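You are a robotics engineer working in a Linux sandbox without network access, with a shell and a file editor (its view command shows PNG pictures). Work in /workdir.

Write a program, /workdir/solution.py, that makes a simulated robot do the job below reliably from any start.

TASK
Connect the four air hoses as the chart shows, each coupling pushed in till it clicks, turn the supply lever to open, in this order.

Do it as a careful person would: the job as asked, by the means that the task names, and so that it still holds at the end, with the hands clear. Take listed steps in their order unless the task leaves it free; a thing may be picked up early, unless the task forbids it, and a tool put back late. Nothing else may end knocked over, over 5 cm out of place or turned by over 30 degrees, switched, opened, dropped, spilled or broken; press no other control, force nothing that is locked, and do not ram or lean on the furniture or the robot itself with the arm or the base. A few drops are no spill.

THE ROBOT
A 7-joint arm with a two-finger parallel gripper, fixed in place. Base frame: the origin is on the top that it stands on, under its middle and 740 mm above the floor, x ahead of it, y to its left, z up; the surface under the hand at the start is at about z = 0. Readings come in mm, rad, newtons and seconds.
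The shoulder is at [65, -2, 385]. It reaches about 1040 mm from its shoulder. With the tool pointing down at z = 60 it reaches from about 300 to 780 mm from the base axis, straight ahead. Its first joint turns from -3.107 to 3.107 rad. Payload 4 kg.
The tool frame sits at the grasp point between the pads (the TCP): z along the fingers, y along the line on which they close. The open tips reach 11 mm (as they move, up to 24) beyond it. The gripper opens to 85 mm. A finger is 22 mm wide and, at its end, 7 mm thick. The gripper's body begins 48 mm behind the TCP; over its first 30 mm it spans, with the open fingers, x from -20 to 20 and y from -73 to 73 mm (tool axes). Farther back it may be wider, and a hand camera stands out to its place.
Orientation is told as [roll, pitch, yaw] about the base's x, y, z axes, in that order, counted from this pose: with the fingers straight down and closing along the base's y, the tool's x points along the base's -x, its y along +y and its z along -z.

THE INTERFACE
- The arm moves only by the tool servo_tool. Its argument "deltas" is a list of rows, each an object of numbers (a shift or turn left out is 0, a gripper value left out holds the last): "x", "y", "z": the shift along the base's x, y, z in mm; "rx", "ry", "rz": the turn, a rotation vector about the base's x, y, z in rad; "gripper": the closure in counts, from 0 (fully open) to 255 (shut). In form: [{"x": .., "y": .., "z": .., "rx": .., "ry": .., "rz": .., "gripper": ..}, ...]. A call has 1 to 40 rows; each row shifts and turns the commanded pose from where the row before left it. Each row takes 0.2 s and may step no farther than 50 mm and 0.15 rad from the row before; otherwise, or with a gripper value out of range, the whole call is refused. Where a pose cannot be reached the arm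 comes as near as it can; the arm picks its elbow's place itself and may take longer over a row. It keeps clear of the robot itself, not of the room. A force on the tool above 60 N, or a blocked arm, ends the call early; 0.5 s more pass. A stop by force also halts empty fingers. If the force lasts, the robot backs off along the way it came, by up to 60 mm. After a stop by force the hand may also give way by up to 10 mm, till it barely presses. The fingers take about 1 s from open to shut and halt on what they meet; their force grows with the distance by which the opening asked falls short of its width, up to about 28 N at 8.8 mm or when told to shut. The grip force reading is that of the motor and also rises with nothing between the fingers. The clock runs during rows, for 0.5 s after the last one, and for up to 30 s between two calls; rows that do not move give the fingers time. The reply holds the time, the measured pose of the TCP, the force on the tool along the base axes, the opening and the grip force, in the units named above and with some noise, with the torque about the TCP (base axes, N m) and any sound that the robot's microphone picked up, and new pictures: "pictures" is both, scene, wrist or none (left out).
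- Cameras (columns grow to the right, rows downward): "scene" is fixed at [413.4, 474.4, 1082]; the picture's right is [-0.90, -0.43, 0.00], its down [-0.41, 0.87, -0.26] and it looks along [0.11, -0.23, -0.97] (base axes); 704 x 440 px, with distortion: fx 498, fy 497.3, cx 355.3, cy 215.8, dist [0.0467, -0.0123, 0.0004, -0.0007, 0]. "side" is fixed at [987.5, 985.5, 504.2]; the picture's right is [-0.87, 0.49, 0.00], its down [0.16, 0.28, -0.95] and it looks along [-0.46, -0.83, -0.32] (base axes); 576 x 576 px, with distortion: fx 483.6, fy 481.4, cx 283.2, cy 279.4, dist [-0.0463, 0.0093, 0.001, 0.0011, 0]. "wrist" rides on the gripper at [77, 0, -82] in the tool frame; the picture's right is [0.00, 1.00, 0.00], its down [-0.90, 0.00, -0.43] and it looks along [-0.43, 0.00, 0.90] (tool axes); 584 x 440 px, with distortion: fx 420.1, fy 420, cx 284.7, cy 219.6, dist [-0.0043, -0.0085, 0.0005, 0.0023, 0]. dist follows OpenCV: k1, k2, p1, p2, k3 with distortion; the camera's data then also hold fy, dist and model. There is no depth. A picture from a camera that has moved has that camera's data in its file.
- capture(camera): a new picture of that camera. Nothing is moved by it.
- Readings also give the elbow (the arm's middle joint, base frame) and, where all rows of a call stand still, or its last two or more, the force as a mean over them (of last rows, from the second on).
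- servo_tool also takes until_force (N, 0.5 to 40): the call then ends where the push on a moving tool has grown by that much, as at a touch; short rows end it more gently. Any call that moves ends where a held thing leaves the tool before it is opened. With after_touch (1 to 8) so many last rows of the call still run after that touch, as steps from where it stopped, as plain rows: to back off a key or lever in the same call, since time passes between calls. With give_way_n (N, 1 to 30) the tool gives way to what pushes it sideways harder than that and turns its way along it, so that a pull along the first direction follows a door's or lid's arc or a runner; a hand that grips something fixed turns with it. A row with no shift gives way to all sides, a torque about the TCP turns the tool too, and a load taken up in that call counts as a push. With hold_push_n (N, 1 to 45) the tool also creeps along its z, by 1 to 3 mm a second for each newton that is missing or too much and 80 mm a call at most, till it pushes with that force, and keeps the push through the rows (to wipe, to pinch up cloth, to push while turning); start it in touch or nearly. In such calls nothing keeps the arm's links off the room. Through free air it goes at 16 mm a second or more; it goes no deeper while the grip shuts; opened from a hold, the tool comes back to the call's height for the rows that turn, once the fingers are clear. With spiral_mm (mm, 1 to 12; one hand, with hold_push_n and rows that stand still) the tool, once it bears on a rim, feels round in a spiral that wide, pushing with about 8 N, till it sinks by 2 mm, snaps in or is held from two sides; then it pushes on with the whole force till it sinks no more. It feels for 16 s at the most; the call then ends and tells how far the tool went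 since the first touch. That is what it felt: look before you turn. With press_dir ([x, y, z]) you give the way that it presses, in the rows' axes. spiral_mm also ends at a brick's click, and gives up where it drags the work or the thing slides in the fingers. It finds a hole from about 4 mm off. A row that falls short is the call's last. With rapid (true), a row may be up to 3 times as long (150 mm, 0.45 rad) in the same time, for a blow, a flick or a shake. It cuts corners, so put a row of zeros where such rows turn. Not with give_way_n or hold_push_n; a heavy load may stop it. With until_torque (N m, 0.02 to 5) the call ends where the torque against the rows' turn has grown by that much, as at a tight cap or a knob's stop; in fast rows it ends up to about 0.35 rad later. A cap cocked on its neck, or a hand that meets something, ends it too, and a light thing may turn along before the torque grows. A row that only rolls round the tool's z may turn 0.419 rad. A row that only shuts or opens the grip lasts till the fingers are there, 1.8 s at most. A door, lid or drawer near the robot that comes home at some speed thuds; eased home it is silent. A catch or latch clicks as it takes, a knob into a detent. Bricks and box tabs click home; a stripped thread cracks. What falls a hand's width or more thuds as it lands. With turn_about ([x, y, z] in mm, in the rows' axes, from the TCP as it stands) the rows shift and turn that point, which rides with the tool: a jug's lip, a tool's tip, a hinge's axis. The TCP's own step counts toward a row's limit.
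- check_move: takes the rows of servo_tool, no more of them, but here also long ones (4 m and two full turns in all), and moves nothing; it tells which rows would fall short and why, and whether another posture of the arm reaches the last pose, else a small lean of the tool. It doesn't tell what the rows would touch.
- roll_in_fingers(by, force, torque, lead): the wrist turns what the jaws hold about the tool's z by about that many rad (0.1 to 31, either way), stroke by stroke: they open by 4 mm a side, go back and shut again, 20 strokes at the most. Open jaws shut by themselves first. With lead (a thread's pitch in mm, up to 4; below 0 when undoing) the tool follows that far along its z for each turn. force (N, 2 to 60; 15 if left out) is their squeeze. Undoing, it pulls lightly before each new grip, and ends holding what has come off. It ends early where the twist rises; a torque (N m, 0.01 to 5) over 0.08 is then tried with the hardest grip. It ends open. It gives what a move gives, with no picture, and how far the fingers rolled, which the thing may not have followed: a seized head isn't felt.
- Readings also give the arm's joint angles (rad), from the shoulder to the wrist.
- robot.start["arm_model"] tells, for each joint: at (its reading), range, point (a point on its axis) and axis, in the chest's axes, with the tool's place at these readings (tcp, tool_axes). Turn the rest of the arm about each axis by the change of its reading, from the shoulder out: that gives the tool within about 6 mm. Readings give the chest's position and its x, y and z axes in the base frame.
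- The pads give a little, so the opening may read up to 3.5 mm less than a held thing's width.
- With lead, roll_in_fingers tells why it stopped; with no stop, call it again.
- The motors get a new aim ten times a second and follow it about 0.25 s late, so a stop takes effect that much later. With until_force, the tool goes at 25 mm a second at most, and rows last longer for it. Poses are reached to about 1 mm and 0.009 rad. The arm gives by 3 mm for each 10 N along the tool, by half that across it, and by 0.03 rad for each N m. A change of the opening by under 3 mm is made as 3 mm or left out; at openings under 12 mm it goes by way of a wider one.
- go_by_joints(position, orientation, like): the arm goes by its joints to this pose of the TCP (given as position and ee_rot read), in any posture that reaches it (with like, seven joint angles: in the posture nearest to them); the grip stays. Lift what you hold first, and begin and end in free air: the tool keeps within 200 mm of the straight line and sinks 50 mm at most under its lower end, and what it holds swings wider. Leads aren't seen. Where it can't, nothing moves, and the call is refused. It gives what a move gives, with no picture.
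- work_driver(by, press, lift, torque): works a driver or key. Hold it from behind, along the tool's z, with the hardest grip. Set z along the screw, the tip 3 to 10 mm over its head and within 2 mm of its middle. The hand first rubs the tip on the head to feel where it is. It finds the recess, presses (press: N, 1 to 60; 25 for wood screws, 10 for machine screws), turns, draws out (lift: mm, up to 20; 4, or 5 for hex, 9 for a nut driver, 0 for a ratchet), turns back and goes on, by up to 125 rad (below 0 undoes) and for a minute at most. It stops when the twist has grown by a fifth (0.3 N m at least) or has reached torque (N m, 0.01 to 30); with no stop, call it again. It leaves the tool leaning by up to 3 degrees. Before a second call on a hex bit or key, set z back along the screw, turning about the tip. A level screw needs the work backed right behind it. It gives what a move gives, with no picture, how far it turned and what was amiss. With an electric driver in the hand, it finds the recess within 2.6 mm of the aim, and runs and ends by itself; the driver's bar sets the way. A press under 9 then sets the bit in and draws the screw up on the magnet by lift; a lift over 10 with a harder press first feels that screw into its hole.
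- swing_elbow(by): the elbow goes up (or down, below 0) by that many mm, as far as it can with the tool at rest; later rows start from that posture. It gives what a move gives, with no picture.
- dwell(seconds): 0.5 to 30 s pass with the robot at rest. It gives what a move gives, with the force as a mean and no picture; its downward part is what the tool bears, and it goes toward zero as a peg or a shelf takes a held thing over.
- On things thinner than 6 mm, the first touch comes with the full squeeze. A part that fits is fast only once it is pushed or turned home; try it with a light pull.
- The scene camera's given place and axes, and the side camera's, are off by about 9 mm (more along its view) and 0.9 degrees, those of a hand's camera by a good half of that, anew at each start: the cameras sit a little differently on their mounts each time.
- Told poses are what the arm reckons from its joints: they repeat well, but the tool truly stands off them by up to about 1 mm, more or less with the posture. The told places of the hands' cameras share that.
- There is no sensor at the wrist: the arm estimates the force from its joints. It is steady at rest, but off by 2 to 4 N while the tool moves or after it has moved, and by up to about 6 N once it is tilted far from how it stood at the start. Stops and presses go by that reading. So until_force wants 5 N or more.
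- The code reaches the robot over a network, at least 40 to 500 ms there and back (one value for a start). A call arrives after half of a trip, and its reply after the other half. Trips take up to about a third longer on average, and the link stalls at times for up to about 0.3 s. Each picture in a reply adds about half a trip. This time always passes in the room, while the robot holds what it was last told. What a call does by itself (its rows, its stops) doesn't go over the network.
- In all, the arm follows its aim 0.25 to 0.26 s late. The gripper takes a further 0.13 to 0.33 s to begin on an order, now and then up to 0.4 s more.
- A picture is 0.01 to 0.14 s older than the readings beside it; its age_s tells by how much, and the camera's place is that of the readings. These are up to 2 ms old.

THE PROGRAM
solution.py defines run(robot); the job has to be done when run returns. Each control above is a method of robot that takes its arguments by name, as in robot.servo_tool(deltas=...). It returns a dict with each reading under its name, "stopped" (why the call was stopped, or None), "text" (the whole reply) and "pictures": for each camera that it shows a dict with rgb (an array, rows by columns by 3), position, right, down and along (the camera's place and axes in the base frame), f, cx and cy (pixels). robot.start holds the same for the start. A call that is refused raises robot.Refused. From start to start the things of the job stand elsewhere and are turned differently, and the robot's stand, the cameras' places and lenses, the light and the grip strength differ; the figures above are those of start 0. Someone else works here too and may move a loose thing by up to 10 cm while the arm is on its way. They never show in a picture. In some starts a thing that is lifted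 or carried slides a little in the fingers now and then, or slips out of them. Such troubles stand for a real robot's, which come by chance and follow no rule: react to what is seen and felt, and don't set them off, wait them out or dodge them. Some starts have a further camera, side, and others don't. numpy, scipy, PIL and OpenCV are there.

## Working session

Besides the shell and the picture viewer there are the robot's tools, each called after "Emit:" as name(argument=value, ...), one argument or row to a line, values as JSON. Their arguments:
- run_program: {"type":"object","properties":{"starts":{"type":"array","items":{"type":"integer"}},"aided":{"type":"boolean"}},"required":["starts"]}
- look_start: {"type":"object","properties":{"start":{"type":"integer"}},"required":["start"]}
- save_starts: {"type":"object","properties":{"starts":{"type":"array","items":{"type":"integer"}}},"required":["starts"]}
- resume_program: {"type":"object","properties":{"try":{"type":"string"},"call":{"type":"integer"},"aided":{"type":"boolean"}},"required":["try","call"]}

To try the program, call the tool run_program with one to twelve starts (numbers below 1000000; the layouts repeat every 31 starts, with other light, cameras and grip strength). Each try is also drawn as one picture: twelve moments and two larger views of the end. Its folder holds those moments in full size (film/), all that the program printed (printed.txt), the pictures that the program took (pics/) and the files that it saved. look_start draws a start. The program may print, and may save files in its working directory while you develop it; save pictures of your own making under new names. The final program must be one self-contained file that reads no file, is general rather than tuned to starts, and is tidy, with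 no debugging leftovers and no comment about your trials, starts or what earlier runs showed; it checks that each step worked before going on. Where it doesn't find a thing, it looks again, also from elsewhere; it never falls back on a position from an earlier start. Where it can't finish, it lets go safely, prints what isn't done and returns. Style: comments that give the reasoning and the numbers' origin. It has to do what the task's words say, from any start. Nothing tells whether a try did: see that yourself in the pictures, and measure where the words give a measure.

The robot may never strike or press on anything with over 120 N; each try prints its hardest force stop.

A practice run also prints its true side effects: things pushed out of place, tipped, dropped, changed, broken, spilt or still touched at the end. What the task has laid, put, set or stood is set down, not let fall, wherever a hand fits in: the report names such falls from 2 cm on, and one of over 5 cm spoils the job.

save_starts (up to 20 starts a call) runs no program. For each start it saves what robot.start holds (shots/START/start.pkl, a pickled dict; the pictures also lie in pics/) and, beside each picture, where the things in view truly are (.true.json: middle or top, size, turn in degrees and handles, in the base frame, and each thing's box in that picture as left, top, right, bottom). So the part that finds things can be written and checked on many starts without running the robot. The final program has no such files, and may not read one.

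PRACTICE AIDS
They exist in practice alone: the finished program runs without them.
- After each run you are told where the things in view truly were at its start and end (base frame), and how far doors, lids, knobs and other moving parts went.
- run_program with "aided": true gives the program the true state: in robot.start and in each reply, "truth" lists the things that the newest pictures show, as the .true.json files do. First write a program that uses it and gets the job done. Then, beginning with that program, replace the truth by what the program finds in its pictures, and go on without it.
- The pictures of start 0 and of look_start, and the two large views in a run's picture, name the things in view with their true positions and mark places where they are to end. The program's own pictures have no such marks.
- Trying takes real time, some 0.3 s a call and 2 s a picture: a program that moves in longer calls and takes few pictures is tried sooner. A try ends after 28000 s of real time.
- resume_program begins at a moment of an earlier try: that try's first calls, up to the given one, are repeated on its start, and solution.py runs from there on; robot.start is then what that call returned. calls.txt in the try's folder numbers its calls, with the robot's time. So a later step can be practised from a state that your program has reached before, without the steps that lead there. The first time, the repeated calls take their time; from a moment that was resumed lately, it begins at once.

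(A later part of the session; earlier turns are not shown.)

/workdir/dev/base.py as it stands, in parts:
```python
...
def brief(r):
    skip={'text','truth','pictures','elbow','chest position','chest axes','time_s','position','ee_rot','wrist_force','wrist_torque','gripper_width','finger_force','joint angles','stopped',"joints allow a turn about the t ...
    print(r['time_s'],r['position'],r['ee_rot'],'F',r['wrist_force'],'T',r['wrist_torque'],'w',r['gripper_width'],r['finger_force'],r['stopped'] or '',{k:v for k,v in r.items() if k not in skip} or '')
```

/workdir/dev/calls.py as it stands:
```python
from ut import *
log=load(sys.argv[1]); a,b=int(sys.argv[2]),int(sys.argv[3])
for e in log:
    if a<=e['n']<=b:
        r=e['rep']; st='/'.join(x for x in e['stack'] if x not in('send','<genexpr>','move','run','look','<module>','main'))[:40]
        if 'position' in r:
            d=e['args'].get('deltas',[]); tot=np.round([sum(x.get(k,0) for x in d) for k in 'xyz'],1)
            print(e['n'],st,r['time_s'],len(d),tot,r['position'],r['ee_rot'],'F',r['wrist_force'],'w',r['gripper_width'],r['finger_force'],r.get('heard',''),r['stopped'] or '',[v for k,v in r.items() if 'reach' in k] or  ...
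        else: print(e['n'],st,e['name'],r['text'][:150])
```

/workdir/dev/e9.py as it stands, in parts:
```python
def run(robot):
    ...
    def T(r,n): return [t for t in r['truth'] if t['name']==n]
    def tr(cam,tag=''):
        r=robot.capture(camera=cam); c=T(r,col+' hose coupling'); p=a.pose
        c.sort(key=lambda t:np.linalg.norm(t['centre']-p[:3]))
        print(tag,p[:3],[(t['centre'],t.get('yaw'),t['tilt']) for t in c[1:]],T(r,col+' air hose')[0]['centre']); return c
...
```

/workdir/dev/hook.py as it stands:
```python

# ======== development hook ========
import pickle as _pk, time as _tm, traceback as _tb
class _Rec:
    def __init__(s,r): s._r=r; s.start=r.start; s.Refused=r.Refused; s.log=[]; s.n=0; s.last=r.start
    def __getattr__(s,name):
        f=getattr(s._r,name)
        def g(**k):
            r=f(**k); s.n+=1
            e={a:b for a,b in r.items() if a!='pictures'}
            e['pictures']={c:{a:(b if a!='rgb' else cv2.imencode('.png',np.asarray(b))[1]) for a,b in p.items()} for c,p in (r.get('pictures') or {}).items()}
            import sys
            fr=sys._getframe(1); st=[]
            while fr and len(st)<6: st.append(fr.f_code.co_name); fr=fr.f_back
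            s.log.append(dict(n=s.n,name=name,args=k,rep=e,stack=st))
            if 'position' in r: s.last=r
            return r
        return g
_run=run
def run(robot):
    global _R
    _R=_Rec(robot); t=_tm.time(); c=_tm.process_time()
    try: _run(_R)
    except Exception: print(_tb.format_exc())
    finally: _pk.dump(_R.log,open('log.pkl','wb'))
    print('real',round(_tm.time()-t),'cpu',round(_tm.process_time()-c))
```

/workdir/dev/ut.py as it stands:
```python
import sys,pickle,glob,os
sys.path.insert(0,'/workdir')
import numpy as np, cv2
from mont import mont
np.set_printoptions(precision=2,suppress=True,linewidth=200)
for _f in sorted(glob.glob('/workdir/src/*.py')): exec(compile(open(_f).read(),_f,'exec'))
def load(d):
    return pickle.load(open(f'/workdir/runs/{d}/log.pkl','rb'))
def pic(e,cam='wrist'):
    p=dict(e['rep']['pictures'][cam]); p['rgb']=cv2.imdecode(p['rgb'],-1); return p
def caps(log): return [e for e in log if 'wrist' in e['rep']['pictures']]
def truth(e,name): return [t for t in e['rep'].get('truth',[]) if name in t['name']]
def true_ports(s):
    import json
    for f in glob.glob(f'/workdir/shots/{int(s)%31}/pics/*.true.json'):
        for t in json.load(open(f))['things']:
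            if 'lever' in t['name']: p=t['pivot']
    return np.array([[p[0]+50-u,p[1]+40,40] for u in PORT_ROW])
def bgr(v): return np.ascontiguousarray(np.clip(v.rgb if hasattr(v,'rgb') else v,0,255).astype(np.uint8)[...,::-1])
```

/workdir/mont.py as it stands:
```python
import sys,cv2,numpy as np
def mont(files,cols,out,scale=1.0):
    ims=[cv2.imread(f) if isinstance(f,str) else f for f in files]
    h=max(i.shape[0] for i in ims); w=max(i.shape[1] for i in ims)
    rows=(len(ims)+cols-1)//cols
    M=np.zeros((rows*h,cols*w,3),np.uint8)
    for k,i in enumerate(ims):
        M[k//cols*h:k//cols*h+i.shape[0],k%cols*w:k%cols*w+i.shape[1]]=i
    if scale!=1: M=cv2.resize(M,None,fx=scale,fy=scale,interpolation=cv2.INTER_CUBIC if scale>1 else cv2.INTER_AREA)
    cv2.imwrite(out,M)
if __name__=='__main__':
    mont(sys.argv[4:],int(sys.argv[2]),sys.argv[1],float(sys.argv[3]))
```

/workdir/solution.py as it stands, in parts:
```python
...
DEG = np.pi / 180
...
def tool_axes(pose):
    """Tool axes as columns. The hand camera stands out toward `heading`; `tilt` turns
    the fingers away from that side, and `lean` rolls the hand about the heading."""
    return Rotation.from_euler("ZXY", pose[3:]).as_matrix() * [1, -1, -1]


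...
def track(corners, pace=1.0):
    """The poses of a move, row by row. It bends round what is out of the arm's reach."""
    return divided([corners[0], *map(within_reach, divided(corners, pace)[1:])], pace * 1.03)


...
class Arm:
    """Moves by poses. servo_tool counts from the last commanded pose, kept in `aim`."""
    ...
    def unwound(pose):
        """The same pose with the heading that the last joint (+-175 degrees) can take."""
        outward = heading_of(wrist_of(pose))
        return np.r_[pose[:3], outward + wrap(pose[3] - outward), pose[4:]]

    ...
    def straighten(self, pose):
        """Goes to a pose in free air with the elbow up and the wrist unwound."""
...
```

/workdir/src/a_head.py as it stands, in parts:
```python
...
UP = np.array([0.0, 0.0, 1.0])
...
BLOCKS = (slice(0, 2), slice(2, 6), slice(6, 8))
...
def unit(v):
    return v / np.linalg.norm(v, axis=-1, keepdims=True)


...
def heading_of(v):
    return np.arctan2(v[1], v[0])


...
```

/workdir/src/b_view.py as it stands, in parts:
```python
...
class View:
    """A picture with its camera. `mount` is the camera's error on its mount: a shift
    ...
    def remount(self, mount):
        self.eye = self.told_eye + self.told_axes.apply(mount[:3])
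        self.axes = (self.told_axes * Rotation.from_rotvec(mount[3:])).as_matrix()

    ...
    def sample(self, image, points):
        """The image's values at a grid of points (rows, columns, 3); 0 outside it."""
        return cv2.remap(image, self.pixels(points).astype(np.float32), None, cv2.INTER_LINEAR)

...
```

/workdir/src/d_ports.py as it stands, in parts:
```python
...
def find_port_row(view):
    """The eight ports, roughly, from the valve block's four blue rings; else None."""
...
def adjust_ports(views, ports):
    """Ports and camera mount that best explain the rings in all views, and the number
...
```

View /workdir/v/a.png

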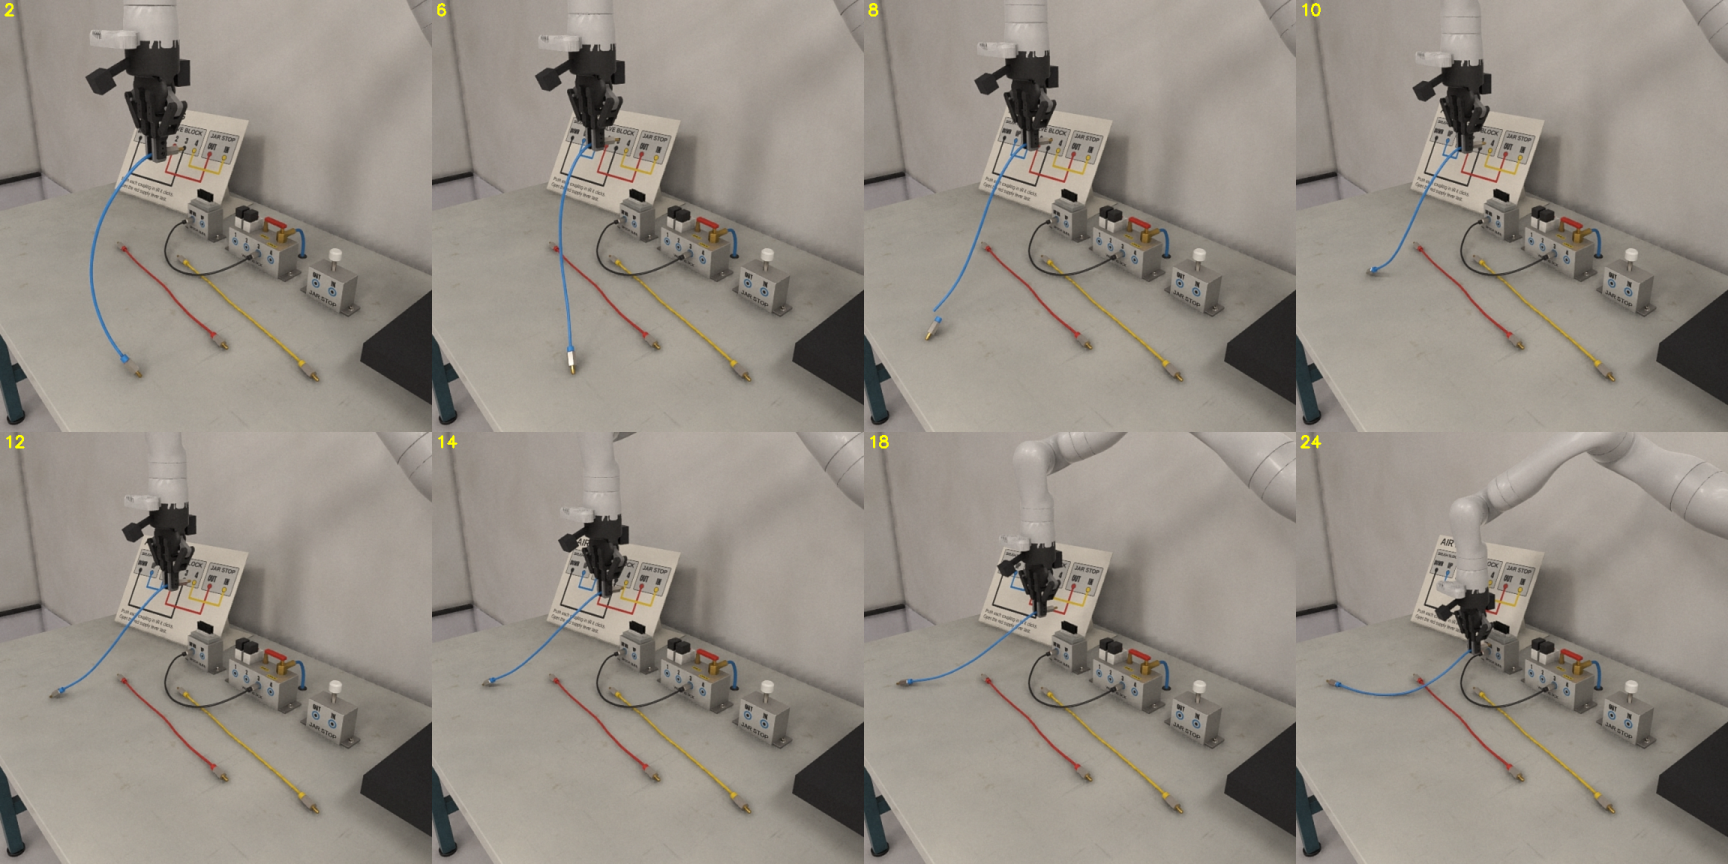

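```bash
cd /workdir/dev; python - <<'E'
from ut import *
import json
for s in range(31):
    P=true_ports(s); T={}
    for f in glob.glob(f'/workdir/shots/{s}/pics/*.true.json'):
        for t in json.load(open(f))['things']:
            if 'coupling' in t['name']: T.setdefault(t['name'][:3],set()).add((int(t['centre'][0]),int(t['centre'][1]-P[0,1])))
    print(s,int(P[7,0]),int(P[0,0]),int(P[0,1]),' '.join(k+str(sorted(v)).replace(' ','') for k,v in T.items()))
st=pickle.load(open('/workdir/shots/0/start.pkl','rb'))
print(st['arm_model'])
for s in (0,5,9,17,33,62):
    st=pickle.load(open(f'/workdir/shots/{s}/start.pkl','rb')); print(st['chest position'],st['arm_model']['joints'][0]['point'] if 'joints' in st['arm_model'] else '')
E
```

```text
0 230 670 110 blu[(337,110),(761,84)] bla[(215,58),(640,59)] red[(299,220),(724,218)] yel[(247,140),(672,127)]
1 330 770 110 blu[(436,33),(858,85)] bla[(370,56),(792,23)] red[(303,222),(726,262)] yel[(278,174),(703,157)]
2 230 670 -40 blu[(307,193),(724,117)] bla[(163,78),(586,36)] red[(298,252),(723,234)] yel[(193,134),(608,176)]
3 380 820 10 blu[(431,169),(856,156)] bla[(452,39),(870,116)] red[(410,239),(835,231)] yel[(286,111),(711,102)]
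4 280 720 60 blu[(397,51),(819,103)] bla[(242,63),(667,46)] red[(342,236),(765,190)] yel[(192,174),(612,112)]
5 280 720 110 blu[(255,173),(680,181)] bla[(182,87),(603,48)] red[(380,236),(803,268)] yel[(355,30),(769,100)]
6 280 720 -40 blu[(156,204),(579,201)] bla[(204,68),(629,58)] red[(347,204),(764,128)] yel[(359,104),(773,198)]
7 230 670 10 blu[(155,172),(580,184)] bla[(219,41),(644,29)] red[(251,259),(670,189)] yel[(156,111),(581,110)]
8 280 720 160 blu[(205,178),(624,107)] bla[(275,42),(699,74)] red[(307,201),(730,242)] yel[(357,164),(780,125)]
9 230 670 60 blu[(347,35),(772,58)] bla[(145,152),(548,17)] red[(197,254),(622,243)] yel[(262,97),(686,110)]
10 380 820 110 blu[(317,62),(726,178)] bla[(537,107),(941,-24)] red[(342,231),(765,266)] yel[(384,72),(808,56)]
11 330 770 10 blu[(226,193),(651,196)] bla[(394,44),(816,97)] red[(278,264),(702,237)] yel[(311,84),(731,149)]
12 280 720 10 blu[(188,221),(611,176)] bla[(356,94),(781,88)] red[(229,302),(647,227)] yel[(357,33),(782,40)]
13 180 620 110 blu[(285,122),(701,184)] bla[(192,20),(612,87)] red[(150,257),(575,272)] yel[(123,199),(543,136)]
14 330 770 60 blu[(226,155),(631,55)] bla[(231,94),(650,23)] red[(470,230),(880,117)] yel[(345,111),(762,165)]
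15 280 720 60 blu[(183,97),(600,174)] bla[(390,2),(803,101)] red[(349,205),(774,184)] yel[(289,60),(706,142)]
16 180 620 60 blu[(70,175),(494,156)] bla[(320,90),(737,9)] red[(176,265),(600,226)] yel[(139,12),(563,33)]
17 330 770 -40 blu[(247,71),(662,159)] bla[(412,20),(823,96)] red[(325,225),(750,233)] yel[(341,81),(759,23)]
18 280 720 10 blu[(227,222),(649,175)] bla[(304,63),(728,92)] red[(299,201),(724,215)] yel[(372,45),(797,66)]
19 380 820 60 blu[(327,195),(751,168)] bla[(381,21),(803,74)] red[(311,237),(735,269)] yel[(350,134),(775,130)]
20 330 770 60 blu[(376,172),(799,127)] bla[(373,252),(731,90)] red[(419,308),(832,205)] yel[(223,57),(639,73)]
21 280 720 10 blu[(382,155),(804,108)] bla[(336,10),(750,67)] red[(174,198),(596,247)] yel[(203,124),(612,9)]
22 230 670 -40 blu[(335,45),(750,133)] bla[(284,102),(701,53)] red[(139,189),(549,302)] yel[(148,108),(571,140)]
23 330 770 60 blu[(444,158),(856,51)] bla[(237,109),(660,78)] red[(390,299),(807,219)] yel[(377,142),(802,157)]
24 280 720 110 blu[(158,202),(581,164)] bla[(335,28),(750,115)] red[(284,211),(708,247)] yel[(185,71),(602,31)]
25 280 720 110 blu[(187,124),(605,198)] bla[(208,56),(632,62)] red[(269,277),(689,212)] yel[(371,120),(796,138)]
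26 330 770 110 blu[(434,40),(855,94)] bla[(325,13),(749,40)] red[(378,218),(797,285)] yel[(301,91),(724,138)]
27 280 720 160 blu[(208,178),(633,170)] bla[(204,-2),(621,6)] red[(370,204),(794,221)] yel[(393,8),(807,101)]
28 280 720 60 blu[(182,64),(607,64)] bla[(380,2),(801,56)] red[(263,184),(687,209)] yel[(222,143),(646,119)]
29 230 670 60 blu[(171,249),(590,189)] bla[(150,0),(569,62)] red[(214,165),(627,200)] yel[(254,42),(678,46)]
30 330 770 110 blu[(252,239),(671,173)] bla[(445,60),(869,34)] red[(341,198),(760,269)] yel[(438,15),(849,111)]
{'at': [1.20724, 0.3351, -0.06144, 1.53921, 0.02077, 1.26781, 1.87082], 'range': [[-3.05433, 3.05433], [-2.19911, 2.19911], [-3.05433, 3.05433], [0.03491, 2.53073], [-3.05433, 3.05433], [-2.04204, 2.04204], [-3.05433, 3.05433]], 'point': [[60.0, 0.0, -128.3], [65.0, -1.9, 0.0], [95.6, 60.5, 198.7], [114.1, 127.1, 397.5], [166.7, 319.1, 335.5], [196.3, 415.8, 303.9], [196.1, 415.9, 136.4]], 'axis': [[0.0, 0.0, 1.0], [-0.9347, 0.3556, 0.0], [-0.117, -0.3074, -0.9444], [-0.9535, 0.3007, 0.0202], [-0.2813, -0.9121, 0.2983], [-0.9555, 0.2948, 0.0004], [0.0003, -0.0002, 1.0]], 'slides': [False, False, False, False, False, False, False], 'tcp': [196.0, 415.9, -5.6], 'tool_axes': [[-1.0, -0.0008, 0.0003], [-0.0008, 1.0, 0.0002], [-0.0003, 0.0002, -1.0]]}
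[0.1, -0.1, 384.9] 
[0.0, 0.1, 384.7] 
[-0.1, 0.1, 384.6] 
[-0.2, -0.2, 384.9] 
[0.1, 0.1, 384.8] 
[-0.2, -0.1, 384.7] 
```

```bash
cd /workdir && cat > src/e_station.py <<'E'


class Station:
    """The measured ports, and what stands round them. Its own coordinates are counted
    from the foot of the valve block's face: to the left, outward and up."""

    # Boxes, as lower and upper corner.
    FIXTURES = np.array([
        [[160, -50, 0], [240, 0, 80]], [[168, -42, 80], [232, -8, 120]],       # slide, brush
        [[-80, -60, 0], [80, 0, 70]], [[18, -55, 70], [77, -15, 116]],         # valves, coils
        [[-62, -52, 70], [12, -28, 113]],                                      # shut lever
        [[-240, -50, 0], [-160, 0, 70]], [[-212, -37, 70], [-188, -13, 113]],  # stop, its pin
        [[-260, -60, 0], [-142, 0, 8]], [[-98, -60, 0], [98, 0, 8]],           # flanges
        [[142, -60, 0], [260, 0, 8]],
        [[230, -250, 0], [700, -10, 90]], [[140, -250, 0], [700, -60, 280]]])  # leaning chart
    # The robot's foot, in the base frame.
    FOOT = np.array([[[-120, -140, 0], [135, 230, 100]], [[-70, -80, 0], [130, 225, 400]]])

    def __init__(self, ports):
        self.ports = ports
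        self.origin = ports[BLOCKS[1]].mean(0) * [1, 1, 0]
        self.left = unit((ports[0] - ports[-1]) * [1, 1, 0])
        self.out = np.cross(UP, self.left)
        self.axes = np.array([self.left, self.out, UP])
        self.heading = heading_of(self.out)

    def place(self, own):
        return self.origin + np.asarray(own) @ self.axes

    def own(self, points):
        return (points - self.origin) @ self.axes.T
E
cat > src/f_table.py <<'E'


# ---------------------------------------------------------------- the hoses

def inks(rgb):
    """How much of each hose colour a pixel holds, 0 to 1, where the ground is 1, 1, 1."""
    red, green, blue = np.moveaxis(rgb / (rgb.mean(-1, keepdims=True) + 0.15), -1, 0)
    maps = [blue - red, red - np.maximum(green, blue), (np.minimum(red, green) - blue) / 0.8,
            (0.75 - rgb.max(-1)) / 0.35]
    return np.clip(maps, 0, 1).astype(np.float32)


class Table:
    CORNER = np.array([-650, -20, 0])
    SIZE = (520, 1300)

    def __init__(self, station, views):
        self.station = station
        rows, columns = np.indices(self.SIZE)
        grid = station.place(np.dstack([columns, rows, np.full(self.SIZE, 6.5)]) + self.CORNER)
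        self.rgb = np.ones((*self.SIZE, 3), np.float32)
        self.steepness = np.zeros(self.SIZE)
        for view in views:
            high, wide = view.rgb.shape[:2]
            clear = np.ones((high, wide), np.float32)
            clear[int(0.63 * high):, np.abs(np.arange(wide) - wide / 2) > 0.2 * wide] = 0
            seen = view.sample(clear, grid) > 0.999
            top = view.sample(view.rgb, grid)
            usual = np.median(top[seen], axis=0)
            top[~seen] = usual
            ground = np.maximum(cv2.medianBlur(top.astype(np.uint8), 61), 0.5 * usual)
            steepness = seen * view.eye[2] / np.linalg.norm(grid - view.eye, axis=-1)
            better = steepness > self.steepness
            self.rgb[better] = (top / ground)[better]
            self.steepness[better] = steepness[better]
        self.inks = inks(self.rgb)
E
cat > dev/t6.py <<'E'
from ut import *
import time
def calib(run):
    f=f'/workdir/runs/{run}/cal.pkl'
    if os.path.exists(f): return pickle.load(open(f,'rb'))
    c=caps(load(run)); vs=[View(pic(e),np.zeros(6)) for e in c[:8]]
    P=find_port_row(vs[0])
    for _ in range(2):
        P,m,n=adjust_ports(vs,P)
        for v in vs: v.remount(m)
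    pickle.dump((P,m),open(f,'wb')); return P,m
if __name__=='__main__':
  ims=[]
  for s in (10,12,13,6):
    run=f'009_start{s}'; P,m=calib(run); c=caps(load(run)); t=time.time()
    T=Table(Station(P),[View(pic(e),m) for e in c[9:11]]); print(time.time()-t)
    ims.append(bgr(T.rgb[:380,200:1100]*150))
    k=T.inks; ims.append(bgr(np.dstack([k[1]+k[2]+k[3],k[2]+k[3]+.4*k[0],k[0]+k[3]])[:380,200:1100]*255))
  mont(ims,2,'/workdir/v/a.png')
E
cd dev; python t6.py
```

```text
0.42775750160217285
0.37267136573791504
0.33478236198425293
0.3199174404144287
```

View /workdir/v/a.png

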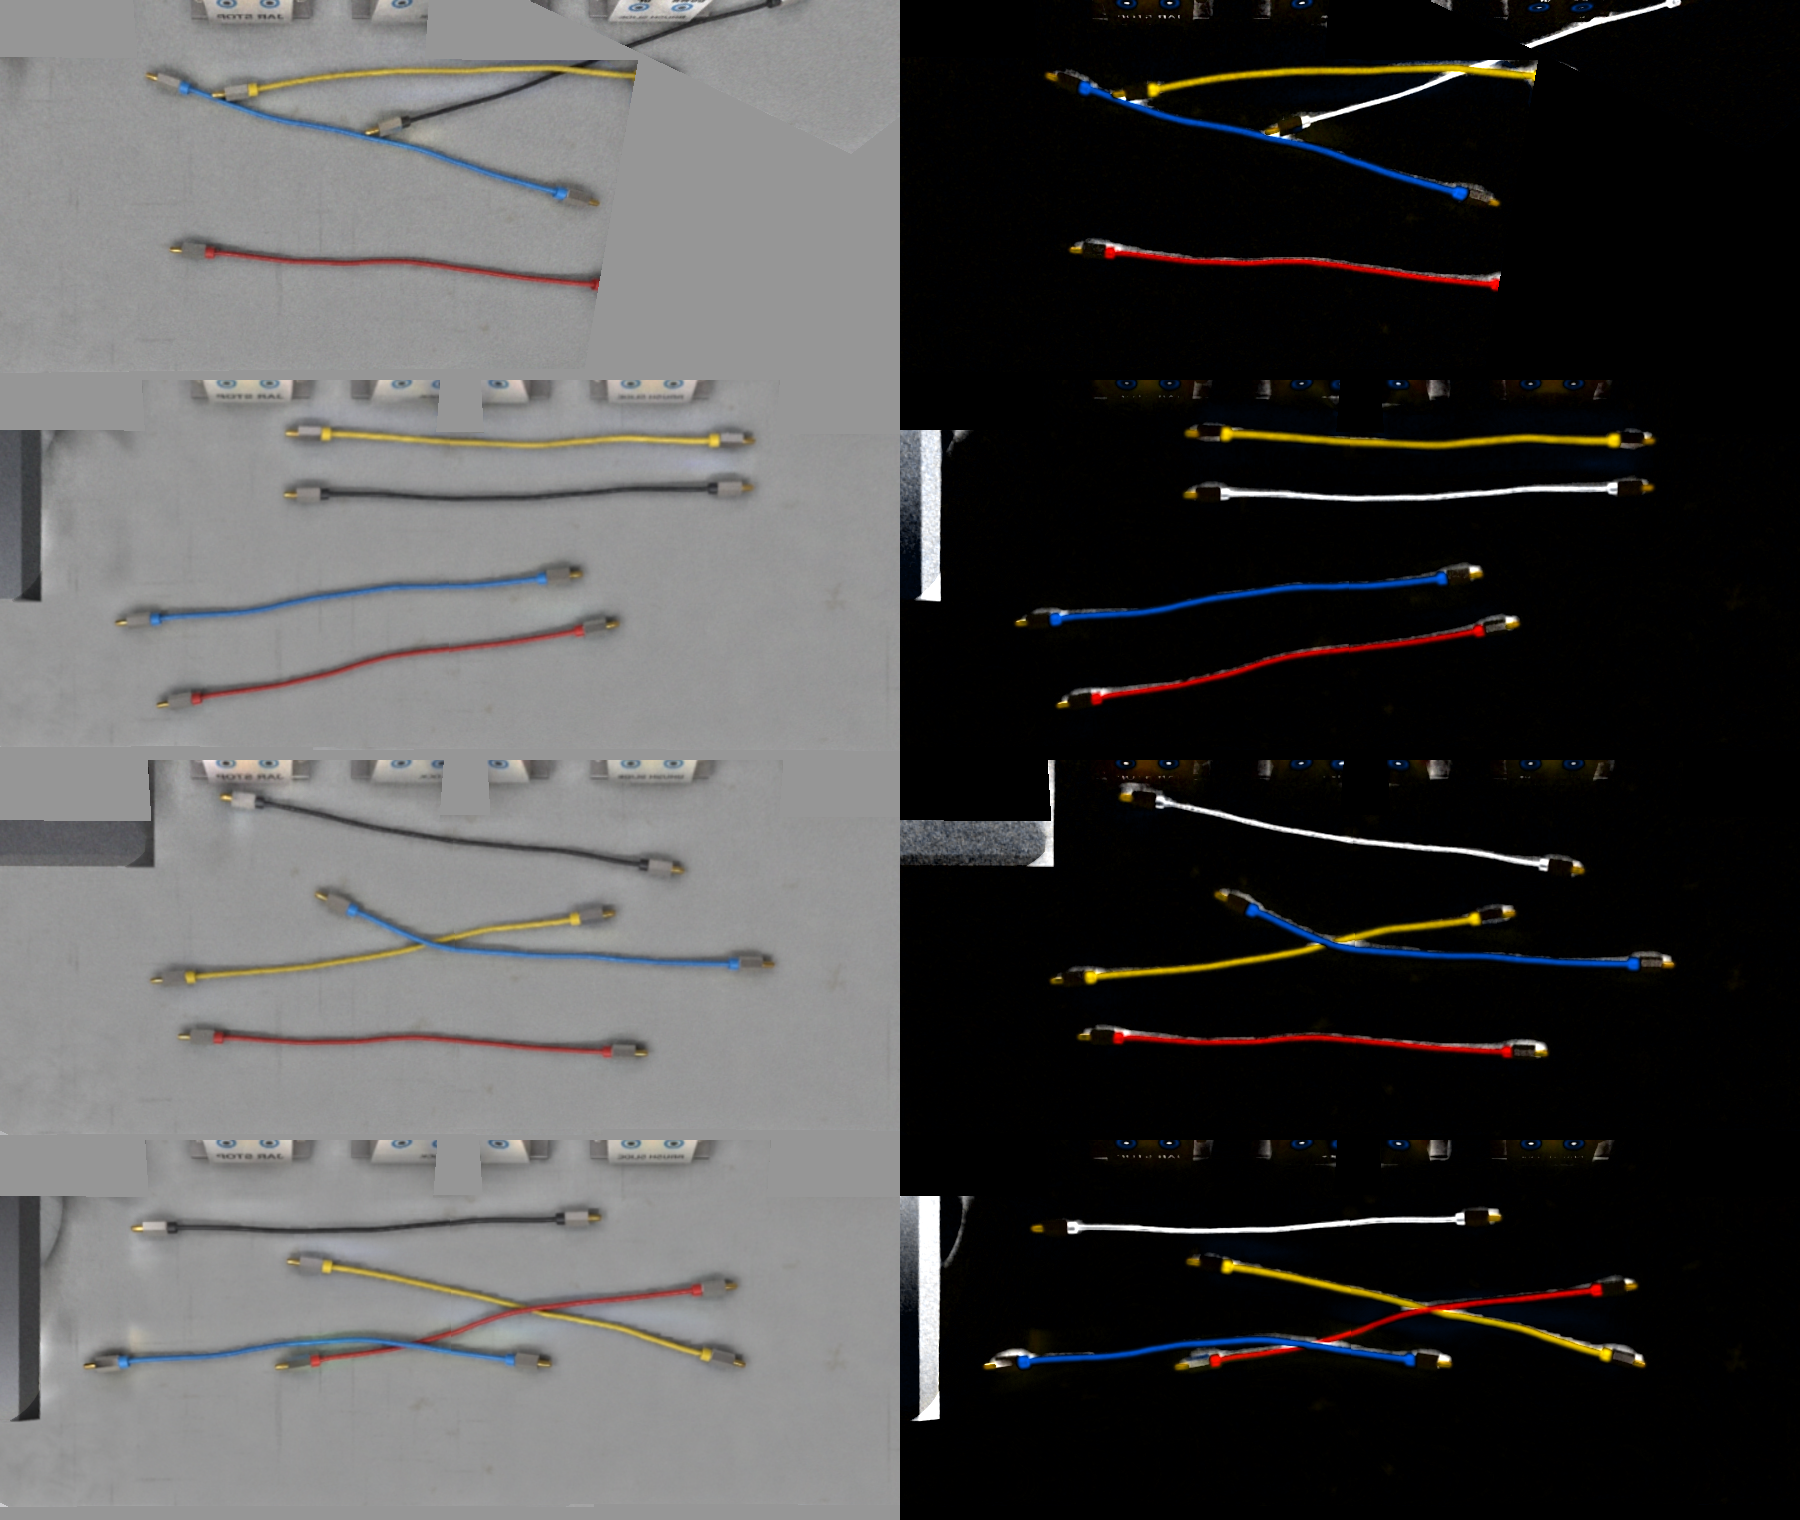

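```bash
cd /workdir/dev && python calls.py 012_start4 3 52 j | cut -c1-200 | grep -v capture | sed -n '1,3p;8,9p;17,33p;36,38p'; cat > e10.py <<'E'
def run(robot):
    global SPAN
    SPAN=(100.,900.)
    np.set_printoptions(precision=2,suppress=True,linewidth=200)
    a=Arm(robot)
    a.straighten(np.array([450,250,250,0,0,0.]))
    def ck(tag,p):
        t=robot.check_move(deltas=a.rows(track([a.aim,a.unwound(np.array(p,float))],6)))['text']; print(tag,'ok' if 'fall short' not in t else t[20:150].replace('\n',' '))
    for r in (240,250,260,715,725,735):
        for az in (10,50): ck((r,az),[60+r*np.cos(az*DEG),r*np.sin(az*DEG),25,0,0,0])
    for x,y in ((180,95),(230,-5),(820,145)):
        for h in (90,-90):
            for l in ((15,20,25,30) if x<500 else (-10,-15)): ck((x,h,l),[x,y,58,h*DEG,l*DEG*np.sign(h),0])
    print(tool_axes([0,0,0,90*DEG,.3,0])[:,2])
    for r in (300,500,700):
      for q in (-172,-165,165,172): ck((r,q),[60+r*np.cos(.3),r*np.sin(.3),25,.3+q*DEG,0,0])
E
cd ..; cat src/[a-d]*.py dev/e10.py dev/hook.py > solution.py
```

```text
3  11.8 10 [ 191.3 -163.2 -254.7] [641.2, 106.6, 45.5] [0.009, 0.005, 3.105] F [-0.5, -0.6, 0.5] w 24.8 0.0    [0.229, 1.084, 0.087, 1.293, -0.098, 0.766, -0.154]
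4  13.2 4 [  0.   0. -20.] [641.1, 107.0, 25.5] [0.009, 0.005, 3.105] F [-0.7, -0.4, 1.8] w 24.8 0.0    [0.229, 1.121, 0.086, 1.286, -0.099, 0.737, -0.154]
5 grip/_run_code 14.6 1 [0 0 0] [641.2, 107.0, 25.6] [0.009, 0.005, 3.105] F [-0.7, -0.4, 2.0] w 11.5 37.1    [0.229, 1.121, 0.086, 1.286, -0.099, 0.737, -0.154]
15 plug 30.4 4 [  0. -20. -35.] [720.1, 116.3, 58.2] [0.005, 0.003, 1.565] F [-1.3, 0.7, 0.2] w 11.5 37.0    [0.309, 1.253, 0.391, 0.855, -0.415, 1.1, -1.557]
17 plug 32.3 6 [  0. -15.   0.] [720.0, 105.0, 58.7] [0.003, -0.003, 1.571] F [0.3, 6.7, -1.2] w 11.5 36.7    [0.29, 1.244, 0.384, 0.874, -0.417, 1.087, -1.529]
26 grip/plug 43.2 1 [0 0 0] [720.2, 93.6, 58.7] [0.005, 0.002, 1.567] F [-0.3, 1.7, -0.4] w 24.8 0.1    [0.278, 1.243, 0.384, 0.88, -0.412, 1.086, -1.517]
27 plug 44.2 2 [ 0. 15. 90.] [719.5, 108.8, 149.2] [0.003, 0.002, 1.567] F [-1.0, -0.1, 0.0] w 24.8 0.1    [0.302, 1.122, 0.405, 0.845, -0.382, 1.237, -1.56]
28  47.2 12 [-284.9  251.2  154.2] [435.5, 359.8, 302.4] [0.007, 0.197, 3.136] F [-0.9, 0.8, -0.9] w 24.8 0.0    [0.949, 0.501, 0.148, 1.562, 0.096, 0.956, -0.88]
31  50.2 10 [  88.8   40.  -258.1] [525.4, 399.8, 44.8] [0.005, 0.005, 2.318] F [-1.2, -0.2, 1.3] w 24.8 0.1    [0.813, 1.134, 0.218, 1.176, -0.255, 0.86, -1.374]
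32  51.6 4 [  0.   0. -20.] [524.8, 399.2, 24.2] [0.005, 0.005, 2.318] F [-0.4, 0.5, 1.0] w 24.8 0.1    [0.81, 1.169, 0.213, 1.173, -0.26, 0.831, -1.372]
33 grip/_run_code 53.0 1 [0 0 0] [525.0, 399.2, 24.4] [0.005, 0.005, 2.318] F [0.0, 0.7, 1.2] w 11.5 36.7    [0.81, 1.169, 0.213, 1.173, -0.26, 0.829, -1.372]
35  59.1 27 [ -42.7 -254.    68.5] [482.0, 144.6, 92.4] [0.003, 0.006, -1.576] F [0.0, 1.4, 0.3] w 11.5 37.0    [0.068, 0.84, -0.387, 1.859, 0.564, 0.546, 0.738]
36 plug 60.5 4 [  0. -30. -35.] [482.1, 114.2, 57.1] [0.004, 0.005, -1.578] F [-1.2, 1.3, 0.7] w 11.5 36.5    [0.037, 0.901, -0.33, 1.89, 0.618, 0.447, 0.749]
38 plug 62.4 6 [  0. -15.   0.] [481.7, 103.4, 57.5] [0.005, 0.012, -1.574] F [-0.6, 6.6, 0.2] w 11.5 36.6    [0.003, 0.899, -0.335, 1.904, 0.625, 0.435, 0.771]
39 plug 63.8 4 [ 0. -4.  0.] [481.7, 102.4, 57.5] [0.003, 0.016, -1.575] F [-2.2, 11.7, 1.3] w 11.5 36.9    [-0.005, 0.899, -0.339, 1.904, 0.625, 0.433, 0.778]
40 plug 65.2 4 [ 0. -4.  0.] [481.6, 101.3, 57.6] [0.005, 0.021, -1.57] F [-1.5, 16.0, 1.0] w 11.5 36.8    [-0.012, 0.897, -0.342, 1.909, 0.627, 0.428, 0.785]
41 plug 66.6 4 [ 0. -4.  0.] [481.7, 96.4, 57.4] [0.005, 0.021, -1.569] F [-2.3, 15.6, 0.7] w 11.5 37.2 snap   [-0.024, 0.897, -0.342, 1.911, 0.63, 0.426, 0.794]
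42 plug 67.3 1 [ 0.7  7.4 -1.3] [481.8, 97.0, 56.9] [0.002, 0.007, -1.578] F [-2.9, 5.8, 3.4] w 11.5 37.0    [-0.007, 0.899, -0.333, 1.904, 0.628, 0.438, 0.78]
44 grip/plug 68.7 1 [0 0 0] [482.2, 94.6, 55.7] [0.0, 0.0, -1.576] F [-1.3, 2.6, -0.2] w 24.8 0.1    [-0.003, 0.901, -0.326, 1.902, 0.63, 0.442, 0.778]
45 plug 69.7 2 [ 0. 15. 90.] [482.2, 109.6, 145.5] [0.01, 0.0, -1.574] F [-0.5, 0.4, -0.4] w 24.8 0.1    [-0.061, 0.724, -0.468, 1.878, 0.52, 0.653, 0.843]
46  72.6 8 [-181.7  258.6  202.6] [301.9, 367.7, 347.7] [0.007, 0.005, -2.354] F [-1.1, -0.1, 0.8] w 24.8 0.0    [0.689, 0.4, -0.433, 1.592, 0.185, 1.187, -0.374]
49  76.2 10 [ 156.7 -174.9 -304.8] [458.4, 193.3, 43.3] [0.003, 0.005, -2.99] F [-1.7, 0.4, 0.4] w 24.8 0.0    [0.391, 0.904, -0.089, 1.876, 0.209, 0.367, -0.49]
```

Emit:
run_program(
  starts=[13],
  aided=true,
)

```text
start 13: the program ran to its end; ended at 14 s after 46 calls; force stops 0; side effects: none; picture: runs/014_start13/film.png
truly, at the start (base frame, mm): blue air hose middle [490.0, 280.0, 5.0]; blue hose coupling middle [701.0, 294.0, 7.0], turned -89.0 degrees; blue hose coupling middle [285.0, 232.0, 7.0], turned -68.0 degrees; black air hose middle [402.0, 165.0, 3.0]; black hose coupling middle [612.0, 197.0, 7.0], turned -81.0 degrees; black hose coupling middle [192.0, 130.0, 7.0], turned -81.0 degrees; red air hose middle [363.0, 373.0, 3.0]; red hose coupling middle [575.0, 382.0, 7.0], turned -88.0 degrees; red hose coupling middle [150.0, 367.0, 7.0], turned -88.0 degrees; yellow air hose middle [333.0, 280.0, 3.0]; yellow hose coupling middle [543.0, 246.0, 7.0], turned -98.0 degrees; yellow hose coupling middle [123.0, 309.0, 7.0], turned -96.0 degrees; supply lever middle [371.0, 70.0, 108.0],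 turned to 0.0 degrees (shut 0.0, open 90.0)
truly, at the end (base frame, mm): blue air hose middle [490.0, 280.0, 5.0]; blue hose coupling middle [701.0, 294.0, 7.0], turned -89.0 degrees; blue hose coupling middle [285.0, 232.0, 7.0], turned -68.0 degrees; black air hose middle [402.0, 165.0, 3.0]; black hose coupling middle [612.0, 197.0, 7.0], turned -81.0 degrees; black hose coupling middle [192.0, 130.0, 7.0], turned -81.0 degrees; red air hose middle [363.0, 373.0, 3.0]; red hose coupling middle [575.0, 382.0, 7.0], turned -88.0 degrees; red hose coupling middle [150.0, 367.0, 7.0], turned -88.0 degrees; yellow air hose middle [333.0, 280.0, 3.0]; yellow hose coupling middle [543.0, 246.0, 7.0], turned -98.0 degrees; yellow hose coupling middle [123.0, 309.0, 7.0], turned -96.0 degrees; supply lever middle [371.0, 70.0, 108.0], turned to 0.0 degrees (shut 0.0, open 90.0)
truly, parts that move: supply lever turns from 0 (shut) to 90 (open) degrees: 0 at the start, 0 to 0 on the way, 0 at the end
(240, 10) ok
(240, 50) ok
(250, 10) ok
(250, 50) ok
(260, 10) ok
(260, 50) ok
(715, 10) ok
(715, 50) ok
(725, 10) ok
(725, 50) ok
(735, 10) ok
(735, 50) ok
(180, 90, 15) w 2 (row 2: joint 4 at its end (1 is at the shoulder); short by 19.0 mm and 0.07 rad; no clear posture reaches the last pose from 
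(180, 90, 20) ok
(180, 90, 25) ok
(180, 90, 30) ok
(180, -90, 15) w 2 (row 2: joint 4 at its end (1 is at the shoulder); short by 27.0 mm and 0.122 rad; no clear posture reaches the last pose from
(180, -90, 20) ok
(180, -90, 25) ok
(180, -90, 30) ok
(230, 90, 15) ok
(230, 90, 20) ok
(230, 90, 25) ok
(230, 90, 30) ok
(230, -90, 15) ok
(230, -90, 20) ok
(230, -90, 25) ok
(230, -90, 30) ok
(820, 90, -10) ok
(820, 90, -15) ok
(820, -90, -10) ok
(820, -90, -15) ok
[-0.3   0.   -0.96]
(300, -172) ok
(300, -165) ok
(300, 165) ok
(300, 172) ok
(500, -172) ok
(500, -165) ok
(500, 165) ok
(500, 172) ok
(700, -172) ok
(700, -165) ok
(700, 165) ok
(700, 172) ok
real 13 cpu 0
```

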